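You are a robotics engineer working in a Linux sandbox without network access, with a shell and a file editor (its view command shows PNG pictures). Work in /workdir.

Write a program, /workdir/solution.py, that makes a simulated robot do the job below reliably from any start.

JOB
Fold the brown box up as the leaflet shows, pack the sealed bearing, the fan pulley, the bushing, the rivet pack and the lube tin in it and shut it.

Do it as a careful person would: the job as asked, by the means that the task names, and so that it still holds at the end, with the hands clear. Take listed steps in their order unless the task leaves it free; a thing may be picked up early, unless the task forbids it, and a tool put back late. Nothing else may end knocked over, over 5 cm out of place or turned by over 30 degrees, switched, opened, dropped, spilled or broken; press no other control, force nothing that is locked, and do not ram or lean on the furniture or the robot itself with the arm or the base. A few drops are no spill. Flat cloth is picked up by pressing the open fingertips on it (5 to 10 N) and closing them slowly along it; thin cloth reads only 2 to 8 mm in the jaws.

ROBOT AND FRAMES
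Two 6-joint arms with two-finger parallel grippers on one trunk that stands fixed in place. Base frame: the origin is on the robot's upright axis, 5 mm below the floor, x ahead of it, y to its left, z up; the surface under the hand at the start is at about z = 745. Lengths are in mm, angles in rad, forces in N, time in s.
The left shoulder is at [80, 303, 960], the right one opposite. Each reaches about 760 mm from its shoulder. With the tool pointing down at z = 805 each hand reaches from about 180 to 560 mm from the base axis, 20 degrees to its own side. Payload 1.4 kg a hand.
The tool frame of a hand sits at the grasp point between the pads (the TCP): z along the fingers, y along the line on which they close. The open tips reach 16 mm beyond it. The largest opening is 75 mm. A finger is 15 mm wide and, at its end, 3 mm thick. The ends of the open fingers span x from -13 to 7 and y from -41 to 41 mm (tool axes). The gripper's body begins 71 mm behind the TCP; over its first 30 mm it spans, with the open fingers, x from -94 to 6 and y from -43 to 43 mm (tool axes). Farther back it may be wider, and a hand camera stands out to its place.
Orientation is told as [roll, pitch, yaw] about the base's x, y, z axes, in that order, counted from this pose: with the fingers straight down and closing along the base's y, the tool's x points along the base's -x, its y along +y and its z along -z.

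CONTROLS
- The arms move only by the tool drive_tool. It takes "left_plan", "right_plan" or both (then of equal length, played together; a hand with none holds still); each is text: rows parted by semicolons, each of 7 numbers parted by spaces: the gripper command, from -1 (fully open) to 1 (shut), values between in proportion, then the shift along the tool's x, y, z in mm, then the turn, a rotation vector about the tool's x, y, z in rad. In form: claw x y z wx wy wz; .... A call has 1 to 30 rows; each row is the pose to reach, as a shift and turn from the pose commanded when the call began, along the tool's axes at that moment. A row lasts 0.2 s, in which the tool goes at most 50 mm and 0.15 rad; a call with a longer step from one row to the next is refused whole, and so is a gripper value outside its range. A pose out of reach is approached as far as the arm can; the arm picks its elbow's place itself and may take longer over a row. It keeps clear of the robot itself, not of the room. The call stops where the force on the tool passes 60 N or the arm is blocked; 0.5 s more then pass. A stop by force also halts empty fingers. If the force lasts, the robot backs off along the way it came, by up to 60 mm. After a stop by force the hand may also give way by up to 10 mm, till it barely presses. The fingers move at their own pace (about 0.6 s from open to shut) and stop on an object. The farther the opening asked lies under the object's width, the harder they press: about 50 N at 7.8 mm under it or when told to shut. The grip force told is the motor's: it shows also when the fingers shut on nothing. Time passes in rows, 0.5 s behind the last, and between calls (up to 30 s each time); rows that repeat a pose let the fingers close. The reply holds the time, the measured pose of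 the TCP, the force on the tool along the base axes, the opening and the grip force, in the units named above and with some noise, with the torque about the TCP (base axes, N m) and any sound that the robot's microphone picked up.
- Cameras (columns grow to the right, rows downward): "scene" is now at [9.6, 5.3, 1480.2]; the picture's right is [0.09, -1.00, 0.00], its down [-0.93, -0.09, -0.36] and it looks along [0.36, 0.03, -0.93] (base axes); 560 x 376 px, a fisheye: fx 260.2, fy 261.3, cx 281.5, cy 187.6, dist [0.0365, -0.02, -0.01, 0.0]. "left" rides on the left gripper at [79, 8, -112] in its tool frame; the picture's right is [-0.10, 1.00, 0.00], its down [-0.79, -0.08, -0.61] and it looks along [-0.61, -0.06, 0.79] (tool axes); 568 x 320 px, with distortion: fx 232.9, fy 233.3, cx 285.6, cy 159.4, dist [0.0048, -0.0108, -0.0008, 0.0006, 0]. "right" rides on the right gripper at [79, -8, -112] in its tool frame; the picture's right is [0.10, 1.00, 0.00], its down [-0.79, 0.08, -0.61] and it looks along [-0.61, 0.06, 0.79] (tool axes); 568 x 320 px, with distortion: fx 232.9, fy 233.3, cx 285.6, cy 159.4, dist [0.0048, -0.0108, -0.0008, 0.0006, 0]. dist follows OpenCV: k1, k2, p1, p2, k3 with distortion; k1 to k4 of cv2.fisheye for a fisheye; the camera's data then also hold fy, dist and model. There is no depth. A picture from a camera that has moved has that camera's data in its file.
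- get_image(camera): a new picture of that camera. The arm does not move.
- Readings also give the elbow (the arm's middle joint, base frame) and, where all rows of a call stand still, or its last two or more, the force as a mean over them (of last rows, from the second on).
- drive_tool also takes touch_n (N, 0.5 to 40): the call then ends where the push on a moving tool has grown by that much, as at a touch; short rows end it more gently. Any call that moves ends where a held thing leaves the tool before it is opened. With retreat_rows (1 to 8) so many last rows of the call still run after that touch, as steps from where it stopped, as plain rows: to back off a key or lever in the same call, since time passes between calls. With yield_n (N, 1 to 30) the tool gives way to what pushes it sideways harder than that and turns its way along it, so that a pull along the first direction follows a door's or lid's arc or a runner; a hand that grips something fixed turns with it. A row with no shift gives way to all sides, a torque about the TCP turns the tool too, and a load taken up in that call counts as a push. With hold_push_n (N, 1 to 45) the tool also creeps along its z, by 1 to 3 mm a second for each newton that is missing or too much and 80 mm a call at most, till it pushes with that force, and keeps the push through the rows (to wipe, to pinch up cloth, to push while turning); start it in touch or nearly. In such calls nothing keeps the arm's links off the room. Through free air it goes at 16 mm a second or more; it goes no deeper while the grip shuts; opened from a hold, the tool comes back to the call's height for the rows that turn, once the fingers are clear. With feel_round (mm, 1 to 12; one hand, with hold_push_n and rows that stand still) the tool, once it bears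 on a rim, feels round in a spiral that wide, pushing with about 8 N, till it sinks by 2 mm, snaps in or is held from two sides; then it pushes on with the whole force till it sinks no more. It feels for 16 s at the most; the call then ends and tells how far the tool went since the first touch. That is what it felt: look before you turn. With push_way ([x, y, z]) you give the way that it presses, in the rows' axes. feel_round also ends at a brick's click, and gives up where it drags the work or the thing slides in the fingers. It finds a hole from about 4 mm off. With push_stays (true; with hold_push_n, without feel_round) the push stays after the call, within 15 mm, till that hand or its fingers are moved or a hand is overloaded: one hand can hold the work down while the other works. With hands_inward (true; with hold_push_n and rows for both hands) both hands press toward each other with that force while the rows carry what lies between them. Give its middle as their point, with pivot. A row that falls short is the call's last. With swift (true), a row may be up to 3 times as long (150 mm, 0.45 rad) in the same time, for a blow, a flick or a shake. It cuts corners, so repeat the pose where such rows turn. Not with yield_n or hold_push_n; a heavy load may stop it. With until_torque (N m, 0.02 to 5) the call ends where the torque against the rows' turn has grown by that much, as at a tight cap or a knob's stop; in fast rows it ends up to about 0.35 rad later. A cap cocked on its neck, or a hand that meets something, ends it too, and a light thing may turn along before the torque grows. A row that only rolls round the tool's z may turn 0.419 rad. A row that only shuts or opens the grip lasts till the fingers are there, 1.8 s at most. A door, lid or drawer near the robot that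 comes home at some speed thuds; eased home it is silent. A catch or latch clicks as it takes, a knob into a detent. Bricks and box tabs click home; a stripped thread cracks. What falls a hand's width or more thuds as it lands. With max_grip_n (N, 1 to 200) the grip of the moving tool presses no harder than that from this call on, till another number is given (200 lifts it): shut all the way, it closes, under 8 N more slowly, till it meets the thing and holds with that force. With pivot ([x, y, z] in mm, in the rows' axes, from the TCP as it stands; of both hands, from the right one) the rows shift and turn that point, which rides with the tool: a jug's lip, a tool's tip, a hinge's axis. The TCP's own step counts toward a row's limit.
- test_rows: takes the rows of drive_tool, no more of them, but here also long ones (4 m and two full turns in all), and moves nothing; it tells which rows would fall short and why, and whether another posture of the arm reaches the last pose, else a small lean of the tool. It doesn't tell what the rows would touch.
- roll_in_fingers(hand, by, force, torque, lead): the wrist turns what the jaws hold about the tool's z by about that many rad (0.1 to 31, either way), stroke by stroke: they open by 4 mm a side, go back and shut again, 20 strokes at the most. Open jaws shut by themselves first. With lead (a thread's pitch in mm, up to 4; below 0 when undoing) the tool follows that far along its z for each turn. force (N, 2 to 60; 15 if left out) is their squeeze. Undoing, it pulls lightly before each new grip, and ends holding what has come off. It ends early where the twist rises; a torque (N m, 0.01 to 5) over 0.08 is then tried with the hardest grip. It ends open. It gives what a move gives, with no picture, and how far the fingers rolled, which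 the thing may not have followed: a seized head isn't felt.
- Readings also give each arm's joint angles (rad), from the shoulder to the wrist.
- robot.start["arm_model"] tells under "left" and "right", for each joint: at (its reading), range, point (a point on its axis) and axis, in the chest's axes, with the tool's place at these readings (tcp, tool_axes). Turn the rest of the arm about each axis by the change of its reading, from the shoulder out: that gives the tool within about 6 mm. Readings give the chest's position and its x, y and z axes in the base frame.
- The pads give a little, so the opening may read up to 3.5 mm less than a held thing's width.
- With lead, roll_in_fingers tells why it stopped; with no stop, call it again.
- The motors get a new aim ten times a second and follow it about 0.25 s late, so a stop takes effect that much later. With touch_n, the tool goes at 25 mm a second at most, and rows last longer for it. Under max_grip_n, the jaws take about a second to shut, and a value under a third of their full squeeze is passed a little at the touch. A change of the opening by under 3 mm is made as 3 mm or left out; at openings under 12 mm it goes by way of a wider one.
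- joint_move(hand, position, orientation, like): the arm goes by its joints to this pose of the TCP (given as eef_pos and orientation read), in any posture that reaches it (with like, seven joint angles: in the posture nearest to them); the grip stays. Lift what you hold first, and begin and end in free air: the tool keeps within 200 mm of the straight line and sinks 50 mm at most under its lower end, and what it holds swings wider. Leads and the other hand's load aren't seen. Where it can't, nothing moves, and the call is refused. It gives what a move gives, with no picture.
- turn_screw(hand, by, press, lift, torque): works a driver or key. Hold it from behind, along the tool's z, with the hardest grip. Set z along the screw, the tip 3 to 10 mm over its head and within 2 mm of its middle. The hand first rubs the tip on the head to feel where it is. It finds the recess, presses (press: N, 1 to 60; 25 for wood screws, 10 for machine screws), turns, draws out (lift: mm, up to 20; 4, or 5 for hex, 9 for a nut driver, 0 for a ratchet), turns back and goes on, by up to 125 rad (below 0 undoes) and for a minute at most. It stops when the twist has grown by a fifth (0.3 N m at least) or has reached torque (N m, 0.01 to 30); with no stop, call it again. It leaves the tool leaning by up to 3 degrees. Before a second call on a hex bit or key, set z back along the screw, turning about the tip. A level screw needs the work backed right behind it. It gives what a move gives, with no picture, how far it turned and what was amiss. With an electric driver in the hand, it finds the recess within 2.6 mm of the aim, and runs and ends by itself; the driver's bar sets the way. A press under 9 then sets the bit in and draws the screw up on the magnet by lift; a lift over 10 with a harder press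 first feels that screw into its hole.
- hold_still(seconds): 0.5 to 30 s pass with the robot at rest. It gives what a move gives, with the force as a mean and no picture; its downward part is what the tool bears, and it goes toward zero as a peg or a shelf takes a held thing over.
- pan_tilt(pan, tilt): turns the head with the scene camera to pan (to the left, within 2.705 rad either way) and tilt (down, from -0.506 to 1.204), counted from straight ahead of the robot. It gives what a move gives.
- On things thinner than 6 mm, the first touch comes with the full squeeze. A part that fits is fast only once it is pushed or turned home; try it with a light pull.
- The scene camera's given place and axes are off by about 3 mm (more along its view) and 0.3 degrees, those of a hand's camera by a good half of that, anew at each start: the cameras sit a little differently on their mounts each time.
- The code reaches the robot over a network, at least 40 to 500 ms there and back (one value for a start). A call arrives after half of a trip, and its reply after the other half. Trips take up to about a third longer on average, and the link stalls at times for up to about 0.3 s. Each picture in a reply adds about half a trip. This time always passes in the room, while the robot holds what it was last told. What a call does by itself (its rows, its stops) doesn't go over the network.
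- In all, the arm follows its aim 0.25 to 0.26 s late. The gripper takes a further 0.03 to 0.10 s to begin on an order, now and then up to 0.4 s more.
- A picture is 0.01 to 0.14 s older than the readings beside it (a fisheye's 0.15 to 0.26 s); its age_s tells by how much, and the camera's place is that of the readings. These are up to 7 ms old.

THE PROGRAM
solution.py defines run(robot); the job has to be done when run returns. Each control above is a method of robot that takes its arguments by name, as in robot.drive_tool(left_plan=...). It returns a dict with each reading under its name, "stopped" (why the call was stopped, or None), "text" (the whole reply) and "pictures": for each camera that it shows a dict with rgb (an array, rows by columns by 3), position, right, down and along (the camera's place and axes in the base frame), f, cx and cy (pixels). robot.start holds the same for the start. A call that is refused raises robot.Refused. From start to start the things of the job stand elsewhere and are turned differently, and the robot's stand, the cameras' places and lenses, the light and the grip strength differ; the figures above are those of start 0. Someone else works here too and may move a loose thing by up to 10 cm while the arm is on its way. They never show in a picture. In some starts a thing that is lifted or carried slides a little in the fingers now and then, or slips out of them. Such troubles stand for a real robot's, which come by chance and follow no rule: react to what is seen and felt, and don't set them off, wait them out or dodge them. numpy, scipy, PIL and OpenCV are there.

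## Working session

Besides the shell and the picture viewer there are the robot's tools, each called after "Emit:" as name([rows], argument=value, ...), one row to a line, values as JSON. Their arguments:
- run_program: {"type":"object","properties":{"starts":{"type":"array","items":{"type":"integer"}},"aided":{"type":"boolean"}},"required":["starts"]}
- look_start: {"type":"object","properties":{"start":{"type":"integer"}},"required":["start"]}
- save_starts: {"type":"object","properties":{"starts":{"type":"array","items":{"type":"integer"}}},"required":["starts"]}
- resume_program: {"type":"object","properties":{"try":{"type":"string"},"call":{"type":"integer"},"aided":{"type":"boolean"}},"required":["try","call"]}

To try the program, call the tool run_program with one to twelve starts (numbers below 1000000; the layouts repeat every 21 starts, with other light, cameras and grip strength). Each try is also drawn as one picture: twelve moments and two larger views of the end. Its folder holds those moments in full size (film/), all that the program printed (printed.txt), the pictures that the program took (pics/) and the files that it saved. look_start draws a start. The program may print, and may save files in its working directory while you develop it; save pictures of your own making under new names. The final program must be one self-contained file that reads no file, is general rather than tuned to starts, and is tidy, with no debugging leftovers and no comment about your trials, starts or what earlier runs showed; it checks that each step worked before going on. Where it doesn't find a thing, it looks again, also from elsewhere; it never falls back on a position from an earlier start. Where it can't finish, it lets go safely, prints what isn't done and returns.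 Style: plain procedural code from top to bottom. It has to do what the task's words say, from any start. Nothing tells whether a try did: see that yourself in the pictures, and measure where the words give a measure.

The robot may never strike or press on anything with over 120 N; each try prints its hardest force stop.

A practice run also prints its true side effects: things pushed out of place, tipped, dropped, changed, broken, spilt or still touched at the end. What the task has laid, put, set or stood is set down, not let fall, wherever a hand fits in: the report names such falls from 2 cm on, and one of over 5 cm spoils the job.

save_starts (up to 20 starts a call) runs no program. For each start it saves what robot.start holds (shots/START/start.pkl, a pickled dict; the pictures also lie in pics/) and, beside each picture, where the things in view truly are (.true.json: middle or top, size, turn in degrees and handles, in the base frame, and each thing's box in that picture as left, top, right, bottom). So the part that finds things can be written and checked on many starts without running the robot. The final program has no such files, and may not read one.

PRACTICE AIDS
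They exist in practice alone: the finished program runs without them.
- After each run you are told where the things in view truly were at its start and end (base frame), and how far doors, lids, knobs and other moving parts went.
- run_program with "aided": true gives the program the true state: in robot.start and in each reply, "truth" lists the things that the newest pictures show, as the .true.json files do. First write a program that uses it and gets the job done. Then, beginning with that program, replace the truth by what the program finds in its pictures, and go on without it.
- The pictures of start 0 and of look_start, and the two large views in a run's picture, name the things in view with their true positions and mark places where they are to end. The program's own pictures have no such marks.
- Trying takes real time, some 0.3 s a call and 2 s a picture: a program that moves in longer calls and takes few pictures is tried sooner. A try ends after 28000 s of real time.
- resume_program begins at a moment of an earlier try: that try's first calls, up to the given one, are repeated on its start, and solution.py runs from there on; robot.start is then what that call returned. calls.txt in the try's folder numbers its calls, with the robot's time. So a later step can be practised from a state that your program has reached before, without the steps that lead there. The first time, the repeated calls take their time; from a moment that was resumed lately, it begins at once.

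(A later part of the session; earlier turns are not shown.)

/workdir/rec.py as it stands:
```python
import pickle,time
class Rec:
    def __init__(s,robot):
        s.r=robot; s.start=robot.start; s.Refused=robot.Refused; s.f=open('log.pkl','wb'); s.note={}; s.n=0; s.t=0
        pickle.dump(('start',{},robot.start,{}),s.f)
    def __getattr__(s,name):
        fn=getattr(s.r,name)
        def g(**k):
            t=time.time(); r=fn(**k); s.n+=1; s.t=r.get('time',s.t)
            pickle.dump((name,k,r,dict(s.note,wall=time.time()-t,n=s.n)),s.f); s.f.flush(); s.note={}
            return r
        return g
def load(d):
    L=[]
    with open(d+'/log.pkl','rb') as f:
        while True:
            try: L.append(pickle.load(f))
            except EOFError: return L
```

```bash
cd /workdir && cat src/j_fold.py | sed -n 1,330p
```

```text
# ---------------------------------------------------------------- folding

SET = 0.59                      # the share of a fold that stays when it has been held for some seconds
PINCH_PRESS = 33.0
EDGE_SQUEEZES = 21, 28, 17      # tried in turn: a weak squeeze loses a flat edge, a strong one drags the fingertip


def crease_point(name, option, finger, spot, roll, gap, force=(0, 0), skew=0.0):
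    """The jaws lie across a crease, with the tip of the outer (1) or inner (-1) finger at a spot.

    The spot and the force are counted outward and upward from the crease; the roll leans the hand inward.
    """
    along, flip, pitch = option
    hinge, axis, outward, up = hinge_frame(name)
    R = turn(axis, roll) @ turn(EZ, flip * skew) @ hand_axes(flip * outward, pitch)
    return place(hinge + along * axis + spot[0] * outward + spot[1] * up, R,
                 fingertip(finger * flip * gap / 2, pitch), gap, force[0] * outward + force[1] * up)


def crease_options(alongs, *more):
    return list(product(alongs, (1, -1), PITCHES, *more))


def crease_cost(along, flip, pitch, roll=-0.35):
    return abs(along) / 200 + abs(pitch - 0.2) / 2 + abs(roll + 0.35) / 2


def polar(radius, angle):
    return radius * vec(np.cos(angle), np.sin(angle))


def pinch_point(name, option, anchor, roll, gap, press=0.0, order=None, push=0.0):
    """The inner fingertip stands this far inside a crease, and the hand is rolled about it.

    The jaws are a little askew, so that the outer finger meets the card's edge with its lowest corner.
    """
    p, R, _, force = crease_point(name, option, -1, (-anchor, CARD / 2), roll, gap, (-push, -press), 2.5 * DEG)
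    return p, R, order or gap, force


def pinch_task(name, width, roll):
    def keys(*option):
        return [shifted(pinch_point(name, option, 67 - width, 15 * DEG, 75), 55 * EZ),
                pinch_point(name, option, 67 - width, 0, 75, PINCH_PRESS),
                pinch_point(name, option, 67 - width, roll, 65, PINCH_PRESS - 4),
                pinch_point(name, option, 45, 28 * DEG, 25, PINCH_PRESS - 4)]

    def cost(along, flip, pitch):
        return abs(along) / 200 + pitch / 2 + 0.12 * world.vain_strokes[name].count((flip, pitch))

    return list(product((-25, 0, 25), (1, -1), vec(2, 10, 20) * DEG)), keys, cost


def meet_edge(arm, at, flip):
    """Close the outer fingertip onto a flat edge, just clear of the table, and set it down; returns the roll."""
    def height():
        return 75 * flip * tool_pose(arm)[1][2, 1]

    def outer_load():
        force, torque = arm.read_force @ arm.read_R, 1000 * arm.read_torque @ arm.read_R
        return 0.5 + flip * (torque[0] + 16 * force[1]) / min(force[2], -1) / arm.read_gap

    def outer_tip():
        return tool_point(arm, vec(0, flip * arm.read_gap / 2, 16))

    def tilt(way, done):
        step = true_joints_for(arm, *at(0.01 * way, 75)[:2]) - true_joints_for(arm, *at(0, 75)[:2])
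        steps.append("%.1f/%d" % (height(), round(10 * outer_load())))  # DEV
        for _ in range(16):
            if not done():
                send_rows([arm], np.array([[np.r_[arm.command + step, arm.gap]]]))
                steps.append(".")  # DEV

    def is_down():
        return outer_load() > np.interp(height() - on_table, (-0.4, -0.3, 0.1, 0.2), (-1, 0.1, 0.2, 0.65))

    steps = []  # DEV
    tilt(-1, lambda: outer_load() > 0.15 or height() < -5)
    on_table = height()
    for _ in range(3):
        clear = height() + 0.4
        tilt(1, lambda: outer_load() < (0.1 if height() > clear else -0.05))
        gap = grip(arm, 45, 9)
        grip(arm, gap - 3, 9)
        stop = outer_tip()
        grip(arm, gap - 3, 17)
        steps.append("[%.1f %.1f %.1f]" % (gap, gap - arm.read_gap, flip * (stop - outer_tip()) @ arm.read_R[:, 1]))  # DEV
        if flip * (stop - outer_tip()) @ arm.read_R[:, 1] < 0.65:       # the edge is a harder stop than friction is
            break
    tilt(-1, is_down)
    log("  tilt", " ".join(steps).replace(" .", ".") + " %.1f/%d" % (height(), round(10 * outer_load())), arm.read_grip)  # DEV
    return height() / 75


def land(arm, at, roll, outward):
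    """Press a fingertip down on its spot, anew if it comes down beside it; returns how far outward it stands."""
    aside = np.zeros(3)
    for again in (False, True):
        if again:
            move(arm, at(roll, 75, 4))
        move(arm, shifted(at(roll, 75), 45 * EZ + aside), shifted(at(roll, 75), 8 * EZ + aside), step=10, free=True)
        move(arm, *[(p + aside, *others) for p, *others in (at(roll, 75, press) for press in (0, 4, 22))],
             at(roll, 75, PINCH_PRESS), step=3)
        miss = -lag(arm, arm.aim) @ outward
        world.landings = getattr(world, "landings", "") * again + " %d" % round(miss)  # DEV
        if -3 < miss < 5:
            break
        aside = -0.8 * np.clip(miss, -15, 15) * outward
    return miss


def pinch(arm, name, option, width, start, angle, roll):
    """One stroke toward an angle: one fingertip pins the card while the other carries the panel's edge over.

    Returns the angle that the stroke should have reached, or 0 if the edge got away at once.
    """
    anchor, flat = min(67 - width * np.cos(start), width + 3, 48), start < 21 * DEG

    def at(*arguments):
        return pinch_point(name, option, anchor, *arguments)

    def slant(now):
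        return np.arcsin(np.minimum(np.sin(start) + anchor / width * np.sin(now), 0.995))

    def span(now):
        return anchor * np.cos(now) + width * np.cos(slant(now))

    outward, push = hinge_frame(name)[2], world.edge_push
    pushed = push  # DEV
    landed = land(arm, at, (-3.6 if flat else 2) / 75, outward)
    if flat:
        # Only friction lifts a flat edge: the jaws keep closing, to squeeze as hard as the inner fingertip holds.
        rolls = np.linspace(meet_edge(arm, at, option[1]) + DEG, roll, 40)
        first = arm.read_gap  # DEV
        gaps = span(rolls) + np.clip(arm.read_gap - span(0), -8, 3)
        orders = gaps - np.interp(rolls / DEG, (-1, 3, 12, 30), (6.2, 7.5, 10, 14))
        play(arm, [at(now, gap, PINCH_PRESS + push, order, push) for now, gap, order in zip(rolls, gaps, orders)],
             hold=2, max_grip_n=EDGE_SQUEEZES[len(world.vain_strokes[name]) % 3])
        caught = arm.read_grip > 1
    else:
        caught = grip(arm, 45, 9) > 47 or start > 40 * DEG
        first = arm.read_gap  # DEV
        least = anchor * np.cos(roll) + max(width * np.cos(angle - roll), 2) + 1
        move(arm, *[at(now, span(now), PINCH_PRESS, max(span(now) - 14, least), push / 3)
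                    for now in np.linspace(0, roll, 8)[1:]], step=8, hold=2, max_grip_n=11)
    reached = min(roll + slant(roll), angle) * caught
    slid = lag(arm, at(roll, arm.read_gap)) @ outward + landed
    if slid > 15:
        world.most_push = max(push - 2, -2)
    if flat and arm.in_step:        # the push is right when the fingertip and the card begin to slide together
        push += 3 * (slid < (-9 if reached else -6))
    world.edge_push = min(push, world.most_push)
    lever = anchor + min(slid - landed + 3, 0)
    if reached and lever > 36 and angle > roll + np.pi / 2:
        gap = max((lever * np.sin(angle) + CARD / 2 * (1 + np.cos(angle))) / np.sin(angle - roll), 14.2)
        for less in (0, 3.5, 7):
            move(arm, at(roll, gap - less, PINCH_PRESS, gap - less - 2), step=3, hold=2, max_grip_n=25)
            if name not in WALLS or arm.read_grip > 1.5:    # a side is far enough over when its ears resist
                break
        if name in WALLS or arm.read_grip < 3:              # a wing resists only if it is pushed next to its crease
            reached = angle
    if reached == angle:
        wait(8)
    show(arm, "pinch%s, %.0f %s%d %s want %.0f" % (world.landings, anchor, "pe"[int(flat)], pushed, vec(first, arm.read_gap, arm.read_grip, slid), reached / DEG), fingertip(-option[1] * arm.read_gap / 2, option[2]))  # DEV
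    move(arm, at(roll - 3 * DEG, 75, 20), at(roll - 11 * DEG, 75, 3), shifted(at(15 * DEG, 75), 6 * EZ), step=5)
    move(arm, shifted(at(15 * DEG, 75), 55 * EZ), free=True)
    if not arm.in_step:
        take_control(arm)
    world.strokes[name].append(reached)
    world.vain_strokes[name] = [] if reached else world.vain_strokes[name] + [option[1:]]
    return reached


def fold_panel(name, angle):
    """Fold a panel to an angle, stroke by stroke."""
    width = PANELS[name].width * world.x[SIZE]
    arm, option = take_places("fold the " + name, pinch_task(name, width, 31 * DEG))
    pose, strokes = world.x[POSE], world.strokes[name]
    for _ in range(8):
        lifted = any(strokes[-2:]) or angle_of(name) > 33 * DEG
        start = np.clip(angle_of(name), 0, (90 if lifted else 5) * DEG)
        reached = pinch(arm, name, option, width, start, angle, 31 * DEG)
        expect(name, max(strokes) * (SET if angle in strokes else 0.5), (7 if reached else 15) * DEG)
        look(arm)
        if reached == angle or pose_distance(pose, world.x[POSE]) > 25 or len(world.vain_strokes[name]) % 4 == 3:
            break
    if strokes.count(angle) > 1 and angle_of(name) > SET * angle / 2:
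        world.x[crease(name)] = SET * angle         # seen edge-on, an upright panel shows its angle poorly
    leave(arm)


def lift_inner_wall():
    arm, option = take_places("fold the wall top", pinch_task("wall top", 53, 42 * DEG))
    start = max(front_angles()[1], 0)
    expect("wall top", 0, 2 * DEG)
    expect("inner wall", max(start, 0.4 * pinch(arm, "wall top", option, 53, start, 75 * DEG, 42 * DEG)))
    look(arm)
    leave(arm)


EAR_SPOTS = {(x, y): 0.2 * (y < 0) for x in (-50, 0, 50) for y in (-155, 200, 280)}


def fold_ear(name, angle):
    """Take an ear loosely between the jaws from above and twist it round its crease, with its side wall upright."""
    side = PANELS[name].parent
    start, first_side = angle_of(name), angle_of(side)

    def at(option, now, gap=8.0, side_angle=np.pi / 2):
        flip, lean, heading = option
        hinge, axis, outward, inward = hinge_frame(name, with_angles({side: side_angle}))
        along = blend(outward, inward, now)
        R = turn(blend(EX, EY, heading), lean) @ hand_axes(flip * unit(cross(along, EZ)))
        return place(hinge + 37 * along, R, vec(-8, 0, 16), gap + 20 * abs(R[:, 1] @ axis))

    def keys(*option):
        first = at(option, start, 30, first_side)
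        return [shifted(first, 55 * EZ), first] + [at(option, now) for now in np.linspace(start, angle, 4)[1:]]

    options = list(product((1, -1), vec(0, 7, 14, 20) * DEG, np.arange(-150, -29, 30) * DEG))
    arm, option = take_places("fold the " + name, (options, keys, lambda _, lean, __: 2 * lean),
                              holding(EAR_SPOTS, 18), [name])
    move(arm, keys(*option)[1], at(option, start), step=10, hold=1, free=True, max_grip_n=40)
    work(arm, [at(option, now) for now in np.linspace(start, angle, 19)], 14)
    show(arm, "ear", vec(-8, 0, 16))  # DEV
    wait(7)
    stays = SET * (angle - 5 * DEG)
    work(arm, [at(option, now, gap) for now, gap in np.linspace((angle, 8), (stays, 36), 8)[1:]], 16)
    move(arm, shifted(arm.aim, 40 * EZ), shifted(arm.aim, 60 * EZ, 75))
    expect(name, stays)
    expect(side, 79 * DEG, 5 * DEG)
    look(arm)
    leave(arm)


def front_angles():
    wall, top, inner = (world.x[crease(name)] for name in FRONT)
    return wall, top + inner


FLOOR_SPOTS = {(x, y): abs(x) / 400 + 0.25 * (y > 90) for x in (-30, 0, 30) for y in (25, 50, 70, 115)}


def raise_front():
    """Take the lifted inner wall between the pads and carry it up till the front wall stands."""
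    wall, hem = front_angles()

    def at(option, wall, gap=0.0, pull=0.0):
        slope = 48 * DEG + wall / 2
        return crease_point("front wall", option, 1, polar(55, wall) + polar(27, slope), slope - np.pi / 2, gap,
                            polar(pull, wall + np.pi / 2))

    def under(option, away):
        slope = max(wall + hem, 50 * DEG)
        edge = polar(55, wall) + polar(46, wall + hem) - (0, CARD / 2)
        spot = edge - polar(min((edge[1] - 1) / np.sin(slope), 22), slope) + away
        return crease_point("front wall", option, 1, spot, slope - np.pi / 2, 36)

    def keys(*option):
        return [under(option, (35, 45)), under(option, (2, 0)), at(option, 60 * DEG, 40),
                at(option, 90 * DEG)]

    arm, option = take_places("raise the front wall", (crease_options((-25, 0, 25)), keys, crease_cost),
                              holding(FLOOR_SPOTS, 25), FRONT)
    wall, hem = front_angles()
    if wall + hem < 8 * DEG:
        raise Failed("the inner wall lies flat")
    move(arm, under(option, (24, 1)), step=10, free=True)
    move(arm, under(option, (1, 0)), step=5)
    show(arm, "under", fingertip(option[1] * 18, option[2]))  # DEV
    work(arm, between(arm.aim, at(option, wall), 8), max_grip_n=30, hold=2)
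    show(arm, "clamp %s" % arm.read_gap, fingertip(0, option[2]))  # DEV
    if arm.read_gap < 1:
        for name in FRONT[1:]:
            expect(name, 0, 2 * DEG)
        raise Failed("the fingers missed the inner wall")
    bend(arm, [at(option, now, pull=3.5) for now in np.linspace(wall + 0.1, 90 * DEG, 15)])
    wait(7)
    work(arm, [at(option, now * DEG) for now in (80, 70, 60)], 12)
    grip(arm, 40, 30)
    move(arm, shifted(arm.aim, 45 * EZ, 75))
    expect("front wall", 48 * DEG)
    expect("inner wall", hem)
    look(arm)
    leave(arm)


HEM_ROLL = -28 * DEG
RAIL, RAIL_PITCH = vec(-84, 0, -66), -28 * DEG      # the gripper's far rail, and the pitch that sets it on a wall


def hem_push(option, wall, hem, effort=1.0, away=(0, 0)):
    """The inner fingertip pushes on the inner wall, and the outer finger is just outside the front wall."""
    slope = (wall + hem) / DEG
    spot = polar(55, wall) + polar(35, wall + hem) + polar(CARD / 2, wall + hem - np.pi / 2) + away
    gap = np.interp(slope, (180, 200), (42, 35))
    force = effort * polar(np.interp(slope, (100, 170, 205), (1.5, 7, 12)), min(slope + 100, 270) * DEG)
    return crease_point("front wall", option, -1, spot, HEM_ROLL, gap, force)


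def hem_squeeze(option, share):
    """The outer fingertip stays on the front wall while the jaws shut and the hand comes upright."""
    roll = (1 - share) * HEM_ROLL
    return crease_point("front wall", option, 1, (CARD / 2, 23), roll, 36 - 27 * share, polar(14, roll - np.pi / 2))


def hem_press(option, press, gap=0.0):
    """The jaws are round the doubled front wall, and the gripper's rail presses on its top."""
    p, R, _, force = crease_point("front wall", (*option[:2], RAIL_PITCH), 0, (-3.5, 17), 0.0, gap, (0, -press))
    return p, R, gap, np.r_[force[:3], RAIL]


def roll_hem():
    """Push the inner wall over the ears, squeeze it against the front wall and press its tabs home."""
    wall, hem = front_angles()

    def keys(*option):
        return [hem_push(option, wall, hem, 0, (15, lift)) for lift in (45, 5)] \
            + [hem_push(option, np.pi / 2, np.pi / 2), hem_squeeze(option, 1), hem_press(option, 50)]

    options = [(-flip * along, flip, pitch) for along, flip, pitch in crease_options((40, 55))]
    arm, option = take_places("roll the inner wall over", (options, keys, lambda _, __, pitch: abs(pitch) / 2),
                              holding(FLOOR_SPOTS, 22), FRONT + FRONT_EARS)
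    move(arm, keys(*option)[1], step=10, free=True, max_grip_n=200)
    hems = np.maximum(np.linspace(55 * DEG, 120 * DEG, 14), hem)
    work(arm, [hem_push(option, *state) for state in np.linspace((wall, hem, 0.5), (82 * DEG, hems[0], 1), 8)]
         + [hem_push(option, 85 * DEG, now) for now in hems], 9, hold=3)
    for effort in (1.4, 1.8):
        hem_state(arm, "down")  # DEV
        if tool_point(arm, fingertip(0, option[2]))[2] > box_point(0, 0, 35)[2]:
```

```bash
cd /workdir && for s in 213 220 230; do echo == $s; cat runs/121_start$s/printed.txt | uniq -c; wc -l runs/121_start$s/calls.txt; ls runs/121_start$s/pics/*.png | wc -l; done; tail -5 runs/121_start220/calls.txt | cut -c1-200; cat stub.py exp_full.py dev.py
```

```text
== 213
      1 Stopped, could not fold the left side. Not done: folding the sides and ears, folding the front wall, folding the back wall and lid, packing the parts, shutting the box.
945 runs/121_start213/calls.txt
156
== 220
     16 fold the front wall: the box does not look as it should
      1 Stopped, could not fold the front wall. Not done: folding the front wall, folding the back wall and lid, packing the parts, shutting the box.
524 runs/121_start220/calls.txt
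208
== 230
      1 fold the left wing: a pose is out of the left arm's reach
      2 pack the lube tin: a move was cut short: stopped in row 9 (left hand): the held thing left the tool; the commanded pose is now the measured one
      1 Stopped, not found: lube tin. Not done: packing the parts, shutting the box.
874 runs/121_start230/calls.txt
268
520 1306.4 s drive_tool
521 1309.3 s drive_tool
522 1309.6 s get_image
523 1310.0 s get_image
524 1310.4 s get_image
import sys,traceback
sys.path.insert(0,'/workdir')
import rec, exp, dev
def run(robot):
    dev.LOGF=open('log.txt','w')
    try: exp.run(rec.Rec(robot))
    except Exception as e:
        t=('EXC',repr(e),[f'{f.name}:{f.lineno}' for f in traceback.extract_tb(e.__traceback__)[1:]]); print(*t); dev.out(*t)
import dev
from dev import *
def run(rb): dev.run(rb); checkpoint('end')
import glob,os,pickle
D=os.path.dirname(os.path.abspath(__file__))
for f in sorted(glob.glob(D+'/src/*.py')): exec(compile(open(f).read(),f,'exec'))
np.set_printoptions(suppress=True,precision=1,linewidth=200)
SH={'left side':'Ls','right side':'Rs','left front ear':'Lfe','right front ear':'Rfe','left back ear':'Lbe','right back ear':'Rbe','front wall':'F','wall top':'T','inner wall':'I','back wall':'B','lid':'Lid','lid flap':'Fl','left lid wing':'Lw','right lid wing':'Rw'}
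MY={v:k.replace('lid flap','flap').replace('lid wing','wing') for k,v in SH.items()}
def tr(r):
    o={}
    for t in r.get('truth',[]):
        if 'now' in t and t['name'][10:] in SH: o[SH[t['name'][10:]]]=t['now']
        if t['name']=='brown box': o['box']=(*t['centre'],t['yaw'],t['tilt'])
    return o
_seen={}
def trs(r,all=False):
    o=[]
    for k,v in sorted(tr(r).items()):
        v=tuple(int(a) for a in v) if k=='box' else round(v)
        if all or np.abs(np.subtract(_seen.get(k,0),v)).max()>(2 if k=='box' else 1): o.append(f'{k}={v}'.replace(' ','')); _seen[k]=v
    return ' '.join(o)
LOGF=None
def out(*a):
    t=' '.join(' '.join(str(v).split()).replace('[ ','[').replace(', ',',') for v in a)
    if LOGF: LOGF.write(t+'\n'); LOGF.flush()
    else: print(t)
log=lambda *a:out(*[np.array(v) if isinstance(v,list) and v and isinstance(v[0],np.floating) else v for v in a])
def show(a,tag='',t=vec(7,0,16)):
    p,R=tool_pose(a); c,Rb=box_pose()
    I=lambda v:','.join('%d'%round(x) for x in v)
    out(' ',tag,'tip',I(Rb.T@(p+R@t-c)),'F',I(Rb.T@np.array(world.last.get(a.hand+'_contact_force',[0,0,0]))),trs(world.last))
import zlib
def dump(): return zlib.compress(pickle.dumps({k:v for k,v in vars(world).items() if k not in('robot','last')}),1)
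def undump(b): world.strokes={n:[0] for n in PANELS}; vars(world).setdefault('edge_push',3.); vars(world).setdefault('most_push',11.); vars(world).setdefault('locked',False); vars(world).update(pickle.loads(zlib.decompress(b) if b[0]==0x78 else b))
def checkpoint(what):
    if LOGF: open(f'ck_{world.robot.n}.pkl','wb').write(dump())
    out('##',world.robot.n,what,'t%d'%world.robot.t)
def restore(rb,run,n):
    undump(open(glob.glob(f'{D}/runs/{run}*/ck_{n}.pkl')[0],'rb').read()); world.robot=rb; rb.n=n
    if not hasattr(world,'vain_strokes'): world.vain_strokes={k:[] for k in PANELS}
def snapshot(): return {'world':dump()}
def overlay(view,k=2):
    im=cv2.resize(view.picture['rgb'][...,::-1],None,fx=k,fy=k,interpolation=cv2.INTER_CUBIC)
    cs,_=cv2.findContours(cv2.resize(np.uint8(view.hidden>0),None,fx=k,fy=k),cv2.RETR_LIST,cv2.CHAIN_APPROX_NONE); cv2.drawContours(im,cs,-1,(255,0,255),1)
    e=getattr(view,'edges',None) or visible_edges(view,world.x,camera_pose(view,world.x)); off=getattr(view,'offset',np.zeros(len(e.panel)))
    for p,o,b in zip(e.pixels,off,e.beyond):
        cv2.circle(im,tuple(np.int32(((p+.5)*k-.5)*16)),12,(0,255,0) if abs(o)<1.2 else (0,0,255) if np.isfinite(o) else (255,255,0) if b>=0 else (0,255,255),-1,cv2.LINE_AA,4)
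    return im[::-1,::-1].copy() if view.arm else im
def sheet(ims,n=2,f='v/a.png'):
    h=max(i.shape[0] for i in ims); w=max(i.shape[1] for i in ims); ims=[np.pad(i,((0,h-i.shape[0]),(0,w-i.shape[1]),(0,0))) for i in ims]
    while len(ims)%n: ims.append(ims[0]*0)
    cv2.imwrite(f,np.vstack([np.hstack(ims[i:i+n]) for i in range(0,len(ims),n)]))
def why(task,arms=None,blocks=(),touched=None):
    keys=stack([task[1](*o) for o in task[0]]); p,R,gap,force=keys
    touched=(card_blocks() if touched is None else touched)+[table_block()]
    for a in arms or world.arms:
        q=true_joints_for(a,p,R); m=joint_margin(a,q); c=clearance(a,q,gap,fixed_blocks()+list(blocks),touched)
        push=joint_loads(a,q,force)[1]; s=strain(a,q,push); am=joint_margin(a,q+push/STIFFNESS)
        k=np.argmax(np.minimum.reduce([(m-.05)/.2,(c-2)/20,(1.25-s)/.25,(am-.04)/.15]).min(1)); print(a.hand,np.round(task[0][k],2).tolist(),'jm',m[k].round(2).tolist(),'cl',c[k].round(),'strain',s[k].round(2).tolist(),'aim',am[k].round(2).tolist())

TRUE={}; THINGS={}; FRESH={}; world.clicks=0
def note_truth(r):
    t=tr(r); TRUE.update(t); THINGS.update({t['name']:t for t in r.get('truth',[])})
    if r.get('pictures'): FRESH.update(t)
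    else: FRESH.clear()
def part_error(p): return 'err %s'%(p.centre[:2]-THINGS[p.name]['centre'][:2]).round() if p.name in THINGS else ''
_est={}
def compare(q):
    o=[]
    for k,n in MY.items():
        g=round(world.x[crease(n)]/DEG); t=round(FRESH[k]) if k in FRESH else None; g0,t0=_est.get(k,(0,0))
        if abs(g-g0)>2 or t is not None and abs(t-t0)>3: o.append(f'{k}{g}'+(f'({t})' if t is not None and abs(t-g)>2 else '')); _est[k]=g,t0 if t is None else t
    p=world.x[POSE]*[1,1,1/DEG]
    if np.abs(p-_est.get('p',0)).max()>4: o.append('@%d,%d,%d'%tuple(p.round())); _est['p']=p
    if 'box' in FRESH:
        v=FRESH['box']; e=np.r_[world.x[BOX][:3]-v[:3],wrap(world.x[BOX][3]-v[3]*DEG)/DEG]
        if np.abs(e-_est.get('e',99)).max()>3.5: o.append('err%d,%d,%d,%d'%tuple(e.round())); _est['e']=e
    if o or q<.8: out(' L%d'%world.robot.n,'%.2f'%q,*o)
def state(run,n):
    """offline: the world as it was at the last picture up to call n"""
    import rec
    L=rec.load(glob.glob(D+'/runs/'+run+'*')[0])
    undump([x[3] for x in L[1:] if 'world' in x[3] and x[3]['n']<=n][-1]['world']); return L
def patch():
    """older pickles lack the furniture"""
    if hasattr(world,'furniture'):
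        old=bool(world.furniture); del world.furniture; R=turn(EZ,0.03)
        world.table=block((540,0,table_height()),(360,620,.1),R) if old else block((600,0,table_height()),(300,500,.1))
        foot=vec(650,30,table_height()); world.walls=[]; world.table_warmth=-.1
        world.leaflet=[block(foot + R @ vec(87, 0, 125), (153, 222, 3), R @ turn(EY, -55 * DEG)),block(foot + R @ vec(140, 0, 50), (70, 215, 50), R)]*old
        for a in world.arms: a.table_warmth=-.1
def plan_view(tag='',extra=()):
    k=.26; im=np.full((270,380,3),255,np.uint8); P=lambda p:np.int32(np.stack([190-k*p[...,1],265-k*p[...,0]],-1)*16)
    def rect(b,c,t=1): cv2.polylines(im,[P(b[:3]+(vec((1,1,0),(1,-1,0),(-1,-1,0),(-1,1,0))*b[3:6])@b[7:].reshape(3,3).T)],True,c,t,cv2.LINE_AA,4)
    rect(world.table,(200,120,0)); rect(PLINTH,(0,0,0)); [rect(b,(120,120,120)) for b in world.leaflet[:1]]
    for a in world.arms: cv2.circle(im,tuple(P(a.shoulder)),int(480*k*16),(200,255,200),1,cv2.LINE_AA,4)
    for x,c in [(world.x,(40,100,180))]+[(e,(0,170,0)) for e in extra]:
        for n,it in PANELS.items(): cv2.polylines(im,[P(np.array([panel_point(n,p,x) for p in it.outline]))],True,c,1,cv2.LINE_AA,4)
    for n,p in world.parts.items(): cv2.circle(im,tuple(P(p.centre)),int(p.size[0]/2*k*16),{'s':(130,130,130),'f':(0,0,0),'b':(0,180,220),'r':(0,0,255),'l':(255,0,0)}[n[0]],-1,cv2.LINE_AA,4)
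    cv2.putText(im,str(tag),(3,14),0,.5,(0,0,0)); im[0]=im[:,0]=0
    return im
def restore_at(rb,run,n):
    """the world at any call of an earlier run"""
    import rec
    for name,k,r,note in rec.load(glob.glob(D+'/runs/'+run+'*')[0])[1:]:
        if note['n']>n: break
        if 'world' in note: undump(note['world'])
        for arm in getattr(world,'arms',[]):
            if 'left_eef_pos' in r: read_arm(arm,r)
            if arm.hand+'_plan' in k:
                row=np.array(k[arm.hand+'_plan'].split(';')[-1].split(),float); p,R=chain(arm,arm.command)[:2]
                arm.command=solve_joints(arm,p+R@row[1:4],R@rot(row[4:])); arm.gap=37.5*(1-row[0])
    world.robot=rb; rb.n=n; world.last=rb.start
    for arm in world.arms: arm.aim=here(arm)
def tips(a,tag=''):
    p,R=tool_pose(a); c,Rb=box_pose(); I=lambda v:','.join('%.0f'%x for x in v)
    t=[Rb.T@(p+R@vec(1+6*np.sign(-R[2,0]),s*a.read_gap/2,16)-c) for s in(-1,1)]
    out(tag,*['%s,%.1f'%(I(v[:2]),v[2]) for v in t],'gap',a.read_gap,a.read_grip,'F',I(Rb.T@world.last.get(a.hand+'_contact_force',np.zeros(3))),'T',I(100*Rb.T@world.last.get(a.hand+'_wrist_torque',np.zeros(3))),trs(world.last))
def hem_state(arm,tag):
    t=tr(world.last); p,R=tool_pose(arm); c,Rb=box_pose()
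    out(' ',tag,'tip',(Rb.T@(p+R@vec(-5,0,16)-c)+[0,91.5,0]).round(),'rail',(Rb.T@(p+R@RAIL-c)+[0,91.5,0]).round(),'gap',arm.read_gap,arm.read_grip,'F',(Rb.T@world.last.get(arm.hand+'_contact_force',np.zeros(3))).round(),[t.get(k) for k in('F','T','I','Ls')],t.get('box'))

def panel_point(name, point, x=None):
    shift, R = panel_frames(world.x if x is None else x)[name]
    return shift + world.x[SIZE] * R @ point
def lid_state(front,back,option=None):
    t={x['name']:x for x in world.last.get('truth',[])}
    if 'brown box' not in t: return
    b=t['brown box']; R=turn(EZ,b['yaw']*DEG); c=np.array(b['centre']); I=lambda v:','.join('%.0f'%x for x in v)
    c=c+_est.get('e',np.zeros(3))[:3]
    f=sorted([((tool_point(front,vec(7,s*front.read_gap/2,16))-c)@R)[1:].tolist() for s in(-1,1)])
    out('  ',option,'f',*map(I,f),'F',I((world.last[front.hand+'_contact_force']@R)[1:]),'| b',I(((tool_point(back,vec(-6,0,-4))-c)@R)),'F',I((world.last[back.hand+'_contact_force']@R)[1:]),'| slid %.0f'%((box_pose()[0]-c)@R)[1],*['%s%.0f'%(k,v) for k,v in sorted(tr(world.last).items()) if k in('B','Lid','Fl')])
```

```bash
cd /workdir && ls runs/121_start220/pics/*.png | sed 's/.*\///' | sort -n | tr '\n' ' ' | cut -c1200-3000; echo; ./py mont.py 121_start220 -6: ; sed -n 330,623p src/j_fold.py | head -5
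```

```text
g 307_right.png 311_scene.png 312_right.png 319_scene.png 320_right.png 324_scene.png 325_left.png 326_right.png 328_scene.png 329_right.png 336_scene.png 337_left.png 338_right.png 342_scene.png 343_right.png 349_scene.png 350_right.png 354_scene.png 355_left.png 356_right.png 360_scene.png 361_right.png 367_scene.png 368_right.png 372_scene.png 373_left.png 374_right.png 378_scene.png 379_right.png 385_scene.png 386_right.png 390_scene.png 391_left.png 392_right.png 396_scene.png 397_right.png 403_scene.png 404_right.png 408_scene.png 409_left.png 410_right.png 412_scene.png 413_right.png 417_scene.png 418_left.png 419_right.png 421_scene.png 422_right.png 426_scene.png 427_left.png 428_right.png 430_scene.png 431_right.png 435_scene.png 436_left.png 437_right.png 439_scene.png 440_right.png 444_scene.png 445_left.png 446_right.png 448_scene.png 449_right.png 453_scene.png 454_left.png 455_right.png 457_scene.png 458_right.png 462_scene.png 463_left.png 464_right.png 466_scene.png 467_right.png 471_scene.png 472_left.png 473_right.png 475_scene.png 476_right.png 480_scene.png 481_left.png 482_right.png 484_scene.png 485_right.png 489_scene.png 490_left.png 491_right.png 493_scene.png 494_right.png 498_scene.png 499_left.png 500_right.png 502_scene.png 503_right.png 507_scene.png 508_left.png 509_right.png 511_scene.png 512_right.png 516_scene.png 517_left.png 518_right.png 520_scene.png 521_right.png 525_scene.png 526_left.png 527_right.png 529_scene.png 530_right.png 534_scene.png 535_left.png 536_right.png 538_scene.png 539_right.png 543_scene.png 544_left.png 545_right.png 547_scene.png 548_right.png 552_scene.png 553_left.png 554_right.png 

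        if tool_point(arm, fingertip(0, option[2]))[2] > box_point(0, 0, 35)[2]:
            work(arm, [hem_push(option, 85 * DEG, hems[-1], effort)], hold=4)
    hem_state(arm, "down")  # DEV
    squeezes = [hem_squeeze(option, share) for share in np.linspace(0, 1, 9)]
    work(arm, [(p, R, (gap - 4) * (gap > 16), force) for p, R, gap, force in squeezes], 4, hold=10)
```

View /workdir/v/a.png

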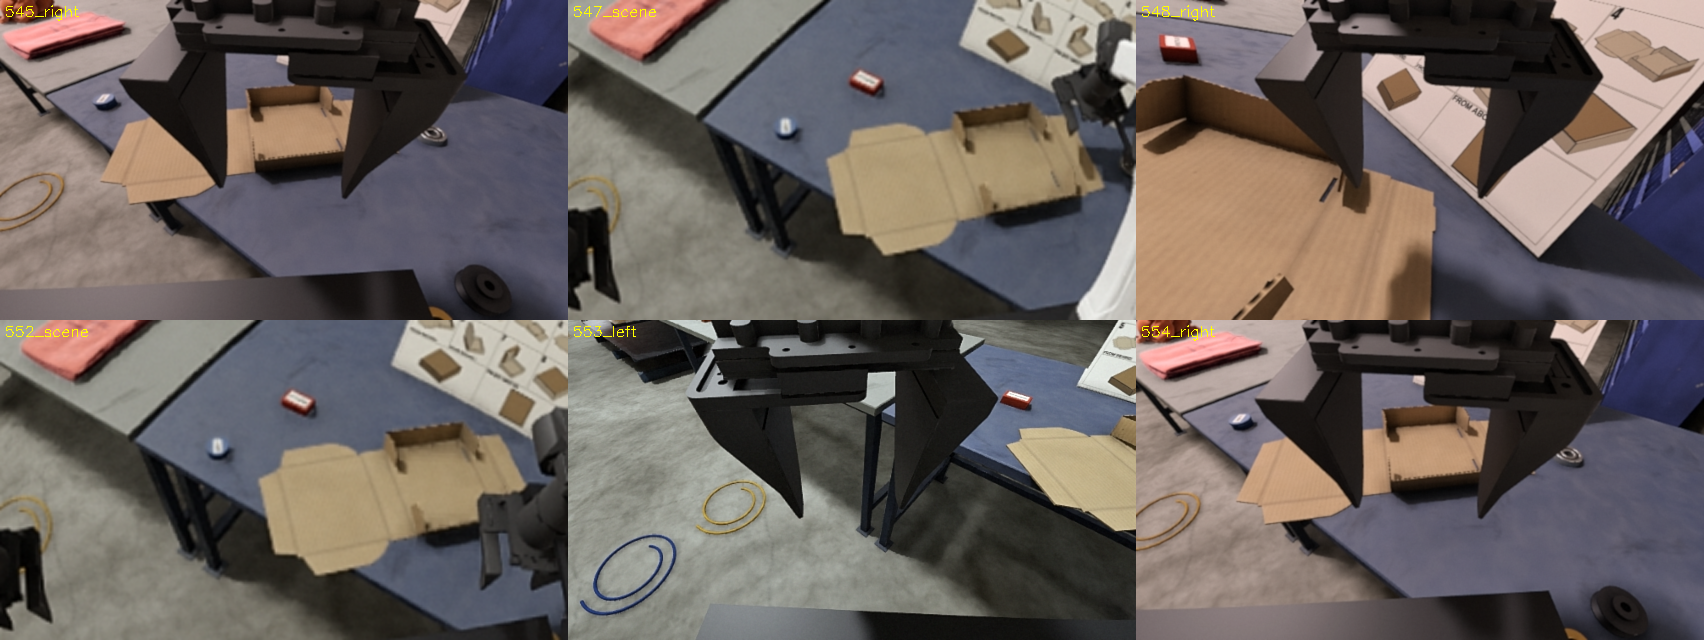

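```bash
cd /workdir && sed -n 1,150p src/f_see.py
```

```text
# ---------------------------------------------------------------- cameras

# Corners of a finger (y counted from its pad) and of the gripper's body, in the tool frame.
FINGER_CORNERS = vec((7, 0, 16), (7, 3.5, 16), (-7, 0, 16), (-7, 3.5, 16), (-57, 0, -32), (-57, 19, -32),
                     (7, 13, -15), (7, 0, -60), (7, 29, -60), (-90, 0, -62), (-90, 30, -62))
TIP_CORNERS = vec((5.4, 0.6, 16), (5.4, 3, 16), (-5, 0.6, 16), (6.5, 0.6, -4), (6.5, 8, -4), (-25, 0.6, -4))
BODY_CORNERS = vec(*product((6, -94), (-44, 44), (-69, -100)))
VIEW_SPREAD = vec(0.4, 0.4, 0.4, 1e-3, 1e-3, 1e-3)      # what the model misses of a single view


def camera_axes(picture):
    return Rotation.from_matrix(np.array([picture[k] for k in ("right", "down", "along")]).T).as_matrix()


def make_view(picture, arm=None):
    """A picture with what is needed to read it: the camera's joints, and where the robot is in the way."""
    colour = cv2.GaussianBlur(picture["rgb"].astype(np.float32), (0, 0), 0.6) + 4
    view = SimpleNamespace(
        picture=picture, arm=arm, colour=colour, position=np.array(picture["position"]),
        axes=camera_axes(picture), gripper=np.zeros(colour.shape[:2], np.float32),
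        warmth=(colour[..., 0] - colour[..., 2]) / (colour[..., 0] + colour[..., 2]))
    if arm:
        R = view.axes @ arm.camera[1].T
        view.q = solve_joints(arm, view.position - R @ arm.camera[0], R)
        view.torque = joint_loads(arm, view.q)[0] + STIFFNESS * (arm.command - view.q)
        view.gap = arm.read_gap
        finger = FINGER_CORNERS + EY * view.gap / 2
        for corners in (finger, finger * [1, -1, 1], BODY_CORNERS):
            pixels = lens(picture, (corners - arm.camera[0]) @ arm.camera[1])
            cv2.fillConvexPoly(view.gripper, cv2.convexHull(np.int32(pixels)), 1)
        view.gripper = cv2.dilate(view.gripper, np.ones((11, 11)))
    arms = [ball for item in world.arms if item is not arm for ball in arm_blocks(item, margin=7)]
    view.hidden = np.maximum(view.gripper, covered(view, arms + [PLINTH]))
    view.over_table = (covered(view, [world.table]) > view.hidden) & (covered(view, world.leaflet) == 0)
    bare, camera = view.warmth[view.over_table & (covered(view, card_blocks()) == 0)], arm or world
    if len(bare) > 3000:
        camera.table_warmth = np.median(bare[bare < np.percentile(bare, 10) + 0.08])
    view.warmth -= camera.table_warmth
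    return view


def card_votes(warmth):
    """1 for the card's colour and -1 for the table's, from how much warmer than the table it is."""
    return np.clip((warmth - 0.15) / 0.08, -1, 1)


def covered(view, blocks):
    """The pixels whose rays meet any of these blocks."""
    picture, (height, width) = view.picture, view.warmth.shape
    pixels = np.stack(np.meshgrid(np.arange(1.5, width, 4), np.arange(1.5, height, 4)), -1)
    flat = (pixels - [picture["cx"], picture["cy"]]) / [picture["f"], picture["fy"]]
    angles = np.linspace(0, 1.4, 50)
    angle = np.interp(norm(flat), (lens(picture, blend(EZ, EX, angles))[:, 0] - picture["cx"]) / picture["f"], angles)
    origin, R = camera_pose(view, world.x)
    rays = blend(R[:, 2], unit(flat) @ R[:, :2].T, angle)
    met = np.zeros(angle.shape, bool)
    for item in blocks:
        offset, axes = item[:3] - origin, item[7:].reshape(3, 3)
        if item[3:6].any():
            local = rays @ axes + 1e-9
            middle, half = offset @ axes / local, (item[3:6] + item[6]) / np.abs(local)
            met |= np.maximum((middle - half).max(-1), 0) < (middle + half).min(-1)
        else:
            met |= rays @ offset > np.sqrt(max(offset @ offset - item[6] ** 2, 0))
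    return np.float32(cv2.resize(np.float32(met), (width, height)) > 0.5)


def take_view(arm=None):
    name = arm.hand if arm else "scene"
    world.robot.note = snapshot()  # DEV
    return make_view(call("get_image", camera=name)["pictures"][name], arm)


def lens(picture, local):
    """Pixels of points given in a camera's axes."""
    k = picture["dist"]
    if picture["model"] == "fisheye":
        radius = np.maximum(norm(local[..., :2]), 1e-9)
        angle = np.arctan2(radius, local[..., 2])
        flat = local[..., :2] * (angle * np.polyval([*k[::-1], 1], angle ** 2) / radius)[..., None]
    else:
        flat = local[..., :2] / np.maximum(local[..., 2], 0.05 * norm(local))[..., None]
        square, skew = np.minimum(dot(flat, flat), 2.5)[..., None], vec(k[3], k[2])
        flat = flat * (np.polyval([k[4], k[1], k[0], 1], square) + 2 * dot(flat, skew)[..., None]) \
            + square * skew
    return flat * [picture["f"], picture["fy"]] + [picture["cx"], picture["cy"]]


def camera_pose(view, x, error=np.zeros(6)):
    """A camera's true place and axes."""
    if view.arm:
        cal = x[..., view.arm.cal]
        p, R, _ = true_chain(view.arm, view.q + joint_error(cal, view.torque), cal)
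        p, R, error = p + R @ view.arm.camera[0], R @ view.arm.camera[1], error + cal[..., MOUNT]
    else:
        p, R, error = view.position, view.axes, error + x[..., HEAD]
    return p + apply(R, error[..., :3]), R @ rot(error[..., 3:])


def project(view, points, pose=None):
    p, R = pose or camera_pose(view, world.x)
    return lens(view.picture, (points - p[..., None, :]) @ R)


def sample(image, pixels, outside=0.0):
    """Image values at pixel places of any shape."""
    flat = np.float32(pixels).reshape(-1, 2)
    rows = np.resize(flat, (len(flat) // 4096 + 1, 4096, 2))
    values = cv2.remap(image, rows, None, cv2.INTER_LINEAR, borderValue=[outside] * 3)
    return values.reshape(-1, *image.shape[2:])[:len(flat)].reshape(pixels.shape[:-1] + image.shape[2:])


# ---------------------------------------------------------------- following the card

def edge_points():
    """Points along the outlines of all panels: place, outward direction and panel number."""
    found = []
    for item in PANELS.values():
        for a, b in zip(item.outline, np.roll(item.outline, -1, 0)):
            count = int((norm(b - a) - 3) / 5)
            for t in (np.arange(count) - (count - 1) / 2) * 5:
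                point = (a + b) / 2 + t * unit(b - a)
                on_tab = point[1] < -192 and 36 < abs(point[0]) < 77
                if not on_tab:
                    found.append(np.r_[point, cross(unit(b - a), EZ), item.index])
    found = np.array(found)
    return found[:, :3], found[:, 3:6], found[:, 6].astype(int)


EDGE_POINTS, EDGE_OUTWARD, EDGE_PANEL = edge_points()


def card_points(x, points, panels):
    frames = list(panel_frames(x).values())
    shift, R = np.stack([f[0] for f in frames], -2), np.stack([f[1] for f in frames], -3)
    return shift[..., panels, :] + x[..., SIZE, None, None] * apply(R[..., panels, :, :], points)


def first_panel(origin, points, x):
    """The number of the panel that the ray through each point meets first, or -1."""
    nearest, number = np.full(len(points), np.inf), np.full(len(points), -1)
    for name, (shift, R) in panel_frames(x).items():
        outline = x[SIZE] * PANELS[name].outline
        start, rays = (origin - shift) @ R, (points - origin) @ R
        depth = -start[2] / (rays[:, 2] + 1e-9)
        outward = cross(np.roll(outline, -1, 0) - outline, EZ)
        met = ((start + depth[:, None] * rays) @ outward.T <= dot(outline, outward)).all(1) \
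            & (depth > 0) & (depth < nearest)
        nearest[met], number[met] = depth[met], PANELS[name].index
    return number
```

```bash
cd /workdir && cat rec.py; cat relook.py; cat runs/121_start220/pics/548_right.json | head -c 900; echo; cat t28.py; cat brief.py
```

```text
import pickle,time
class Rec:
    def __init__(s,robot):
        s.r=robot; s.start=robot.start; s.Refused=robot.Refused; s.f=open('log.pkl','wb'); s.note={}; s.n=0; s.t=0
        pickle.dump(('start',{},robot.start,{}),s.f)
    def __getattr__(s,name):
        fn=getattr(s.r,name)
        def g(**k):
            t=time.time(); r=fn(**k); s.n+=1; s.t=r.get('time',s.t)
            pickle.dump((name,k,r,dict(s.note,wall=time.time()-t,n=s.n)),s.f); s.f.flush(); s.note={}
            return r
        return g
def load(d):
    L=[]
    with open(d+'/log.pkl','rb') as f:
        while True:
            try: L.append(pickle.load(f))
            except EOFError: return L
"""relook.py RUN:CALL ...: redo the look that ended at this call, and draw it"""
import dev,sys,rec
from dev import *
class B: n=0
ims=[]
for a in sys.argv[1:]:
    run,n=a.split(':'); n=int(n); L={x[3]['n']:x for x in rec.load(glob.glob('runs/'+run+'*')[0])[1:]}
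    k=n
    while L[k][1]['camera']!='scene': k-=1
    undump(L[k][3]['world']); world.robot=B; V=[]; FRESH.clear()
    for i in range(k,n+1):
        c=L[i][1]['camera']; note_truth(L[i][2]); V.append(add_evidence(make_view(L[i][2]['pictures'][c],{a.hand:a for a in world.arms}.get(c))))
    x0=world.x.copy(); dev._est.clear(); print(a,x0[POSE],end=''); compare(fit_box(V))
    for v in V[:2]:
        im=cv2.resize(v.picture['rgb'][...,::-1],None,fx=v.zoom,fy=v.zoom); vo=np.uint8(np.dstack([128+100*v.votes]*3))
        for x,c in((x0,(255,255,0)),(world.x,(0,0,255))):
            cs,_=cv2.findContours(silhouette(v,card_points(x,SLAB_POINTS,SLAB_PANEL)),cv2.RETR_LIST,cv2.CHAIN_APPROX_NONE); cv2.drawContours(im,cs,-1,c,1); cv2.drawContours(vo,cs,-1,c,1)
        for i in(im,vo): ims.append(cv2.resize(i[::-1,::-1] if v.arm else i[200:520,280:848],(426,240),interpolation=cv2.INTER_AREA))
sheet(ims,4)
{"position": [388.9, -510.1, 921.4], "right": [-0.1712, 0.9392, -0.2977], "down": [0.5266, 0.3426, 0.778], "along": [0.8327, -0.0237, -0.5532], "f": 232.9, "cx": 285.6, "cy": 159.4, "fy": 233.3, "dist": [0.0048, -0.0108, -0.0008, 0.0006, 0], "model": "radial", "age_s": 0.123}
import sys,glob,re
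K={'left side':'Ls','right side':'Rs','wall top':'I','left wing':'Lw','right wing':'Rw','flap':'Fl'}
for d in sorted(sum([glob.glob(f'runs/{a}*') for a in sys.argv[1:]],[])):
    o=[];name=None;T={};t=None;box=None
    for l in open(d+'/log.txt'):
        w=l.split()
        if not w: continue
        T.update(re.findall(r'(\w+)=(-?\d+)',l))
        m=re.match(r'plan (?:fold the )?(.*?) [lr] \[',l)
        if m and m[1] in K and m[1]!=name: name=m[1]; o.append('|'+K[name])
        if w[0]=='tilt': t=l
        b=re.search(r'box=\((\d+),(-?\d+)',l); mv=0
        if b:
            b=complex(int(b[1]),int(b[2])); mv=abs(b-box) if box else 0; box=b
        if w[0]=='pinch' and t:
            a=int(T.get(K[name],0)); v=[float(x) for x in re.search(r'\[(.*)\] want',l)[1].split()]
            o.append('%s:%d%s(g%d%s,h%d,b%d)'%(re.search(r' e(-?\d+)',l)[1],a,'' if 'want 0' in l else '*',v[0],'+'*(t.count('[')-1),v[3],mv)); t=None
    print(d[14:],*o)
"""brief.py RUN: one compact line per start"""
import sys,glob,re
for d in sorted(sum([glob.glob(f'runs/{a}*') for a in sys.argv[1:]],[])):
    o=[];last=None;n=0
    for l in open(d+'/log.txt'):
        w=l.split()
        if not w: continue
        if w[0]=='pinch': n+=1
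        if w[0]=='##':
            if n: o.append('x%d'%n); n=0
            k=''.join(x[0] for x in w[2:-1] if x!='the'); o.append((k if k!=last else '+')+w[1]); last=k
        elif w[0]=='slide': o.append('@')
        elif w[0]=='park': o.append('park')
        elif w[0]=='hook': o.append('hook')
        elif w[0] in('POOR','UNPACKED'): o.append(w[0])
        elif w[0]=='carry' and float(w[1])>100: o.append('^%d'%float(w[1]))
        elif w[0]=='CUT': o.append('CUT:'+(re.findall("left the tool|body|other arm|blocked|force|out of reach",l) or ['?'])[-1].split()[-1])
        elif w[0] in('TROUBLE','EXC'): t='!'+' '.join(w[1:])[:34]+'!'; o+=[t] if t not in o[-3:] else ['!']
    print(d[5:],*o)
```

```bash
cd /workdir && cat > t32.py <<'E'
import cv2,numpy as np,sys
ims=[]
for f in sys.argv[1:]:
    im=cv2.imread('runs/'+f+'.png'); c=cv2.GaussianBlur(im[...,::-1].astype(np.float32),(0,0),.6)+4
    w=(c[...,0]-c[...,2])/(c[...,0]+c[...,2])
    if 'scene' not in f: im=im[::-1,::-1]; w=w[::-1,::-1]
    print(f); print((100*cv2.resize(w,(14,8),interpolation=cv2.INTER_AREA)).round().astype(int))
E
./py t32.py 121_start220/pics/548_right 121_start220/pics/547_scene; ls runs/121_start230/pics/*.png | sed 's/.*\///;s/.png//' | sort -n | tail -60 | tr '\n' ' '; tail -150 runs/121_start230/calls.txt | grep -n "hold_still" | head
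```

```text
121_start220/pics/548_right
[[  2   3   3   5   9   7  10  12  12   9  11   9   9   8]
 [  8  13  -2   3   9   9  11   8   7   9  13  12  15  12]
 [ 41  43  30  23  14   8  19   8  10   8   6  18   9  10]
 [ 32  31  32  37  26   4  -2   7  14   7  14  20  10 -13]
 [ 24  24  24  24  24  23   8   1  14   8   8   9 -13 -27]
 [ 23  23  23  24  23  26  24   4  -4   7   5  -5 -28 -30]
 [ 24  24  24  24  24  23  27   3  -8  -5  -4  -5  -7 -21]
 [ 24  24  25  31  23  23  31   4  -7  -8  -7  -8  -7  -8]]
121_start220/pics/547_scene
[[  1   9   1   9   3   4   5   7   8   7   8   3   1   1]
 [  4   6   6  20  21   5  -2  -9  -2   8   6 -13 -28   3]
 [  6   5   6   9   6  -4  -9  -6  -4   7   4  -1  -2   5]
 [  6   5   7   7   6  -3  -2  18  19  20   2   3  -4   5]
 [  4   5   7   9   6   4   9  15   1 -10  -6  -5  -9   5]
 [ 13   5   4   4   5   4   4   4   5  -1   2 -11  -6   4]
 [  4   8   5   5   5   4   1   1   1   1   4   1   1   3]
 [  1  11   7   4   5   6   2   5  10  12   9   6   5   1]]
738_left 739_right 743_scene 744_left 752_scene 753_left 757_scene 758_left 759_right 763_scene 764_left 773_scene 774_left 775_right 777_scene 778_right 785_scene 786_left 787_right 789_right 795_right 799_scene 800_right 806_scene 807_right 808_right 810_scene 811_left 812_right 814_left 818_scene 819_left 820_right 822_left 826_left 836_scene 837_left 838_right 839_scene 841_scene 844_scene 847_left 850_left 854_left 864_scene 865_left 866_right 867_scene 869_scene 872_scene 875_left 878_right 881_left 884_right 887_left 890_right 893_left 896_right 899_left 902_right 14:738 1603.0 s hold_still
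77:801 1740.3 s hold_still
105:829 1799.1 s hold_still
```

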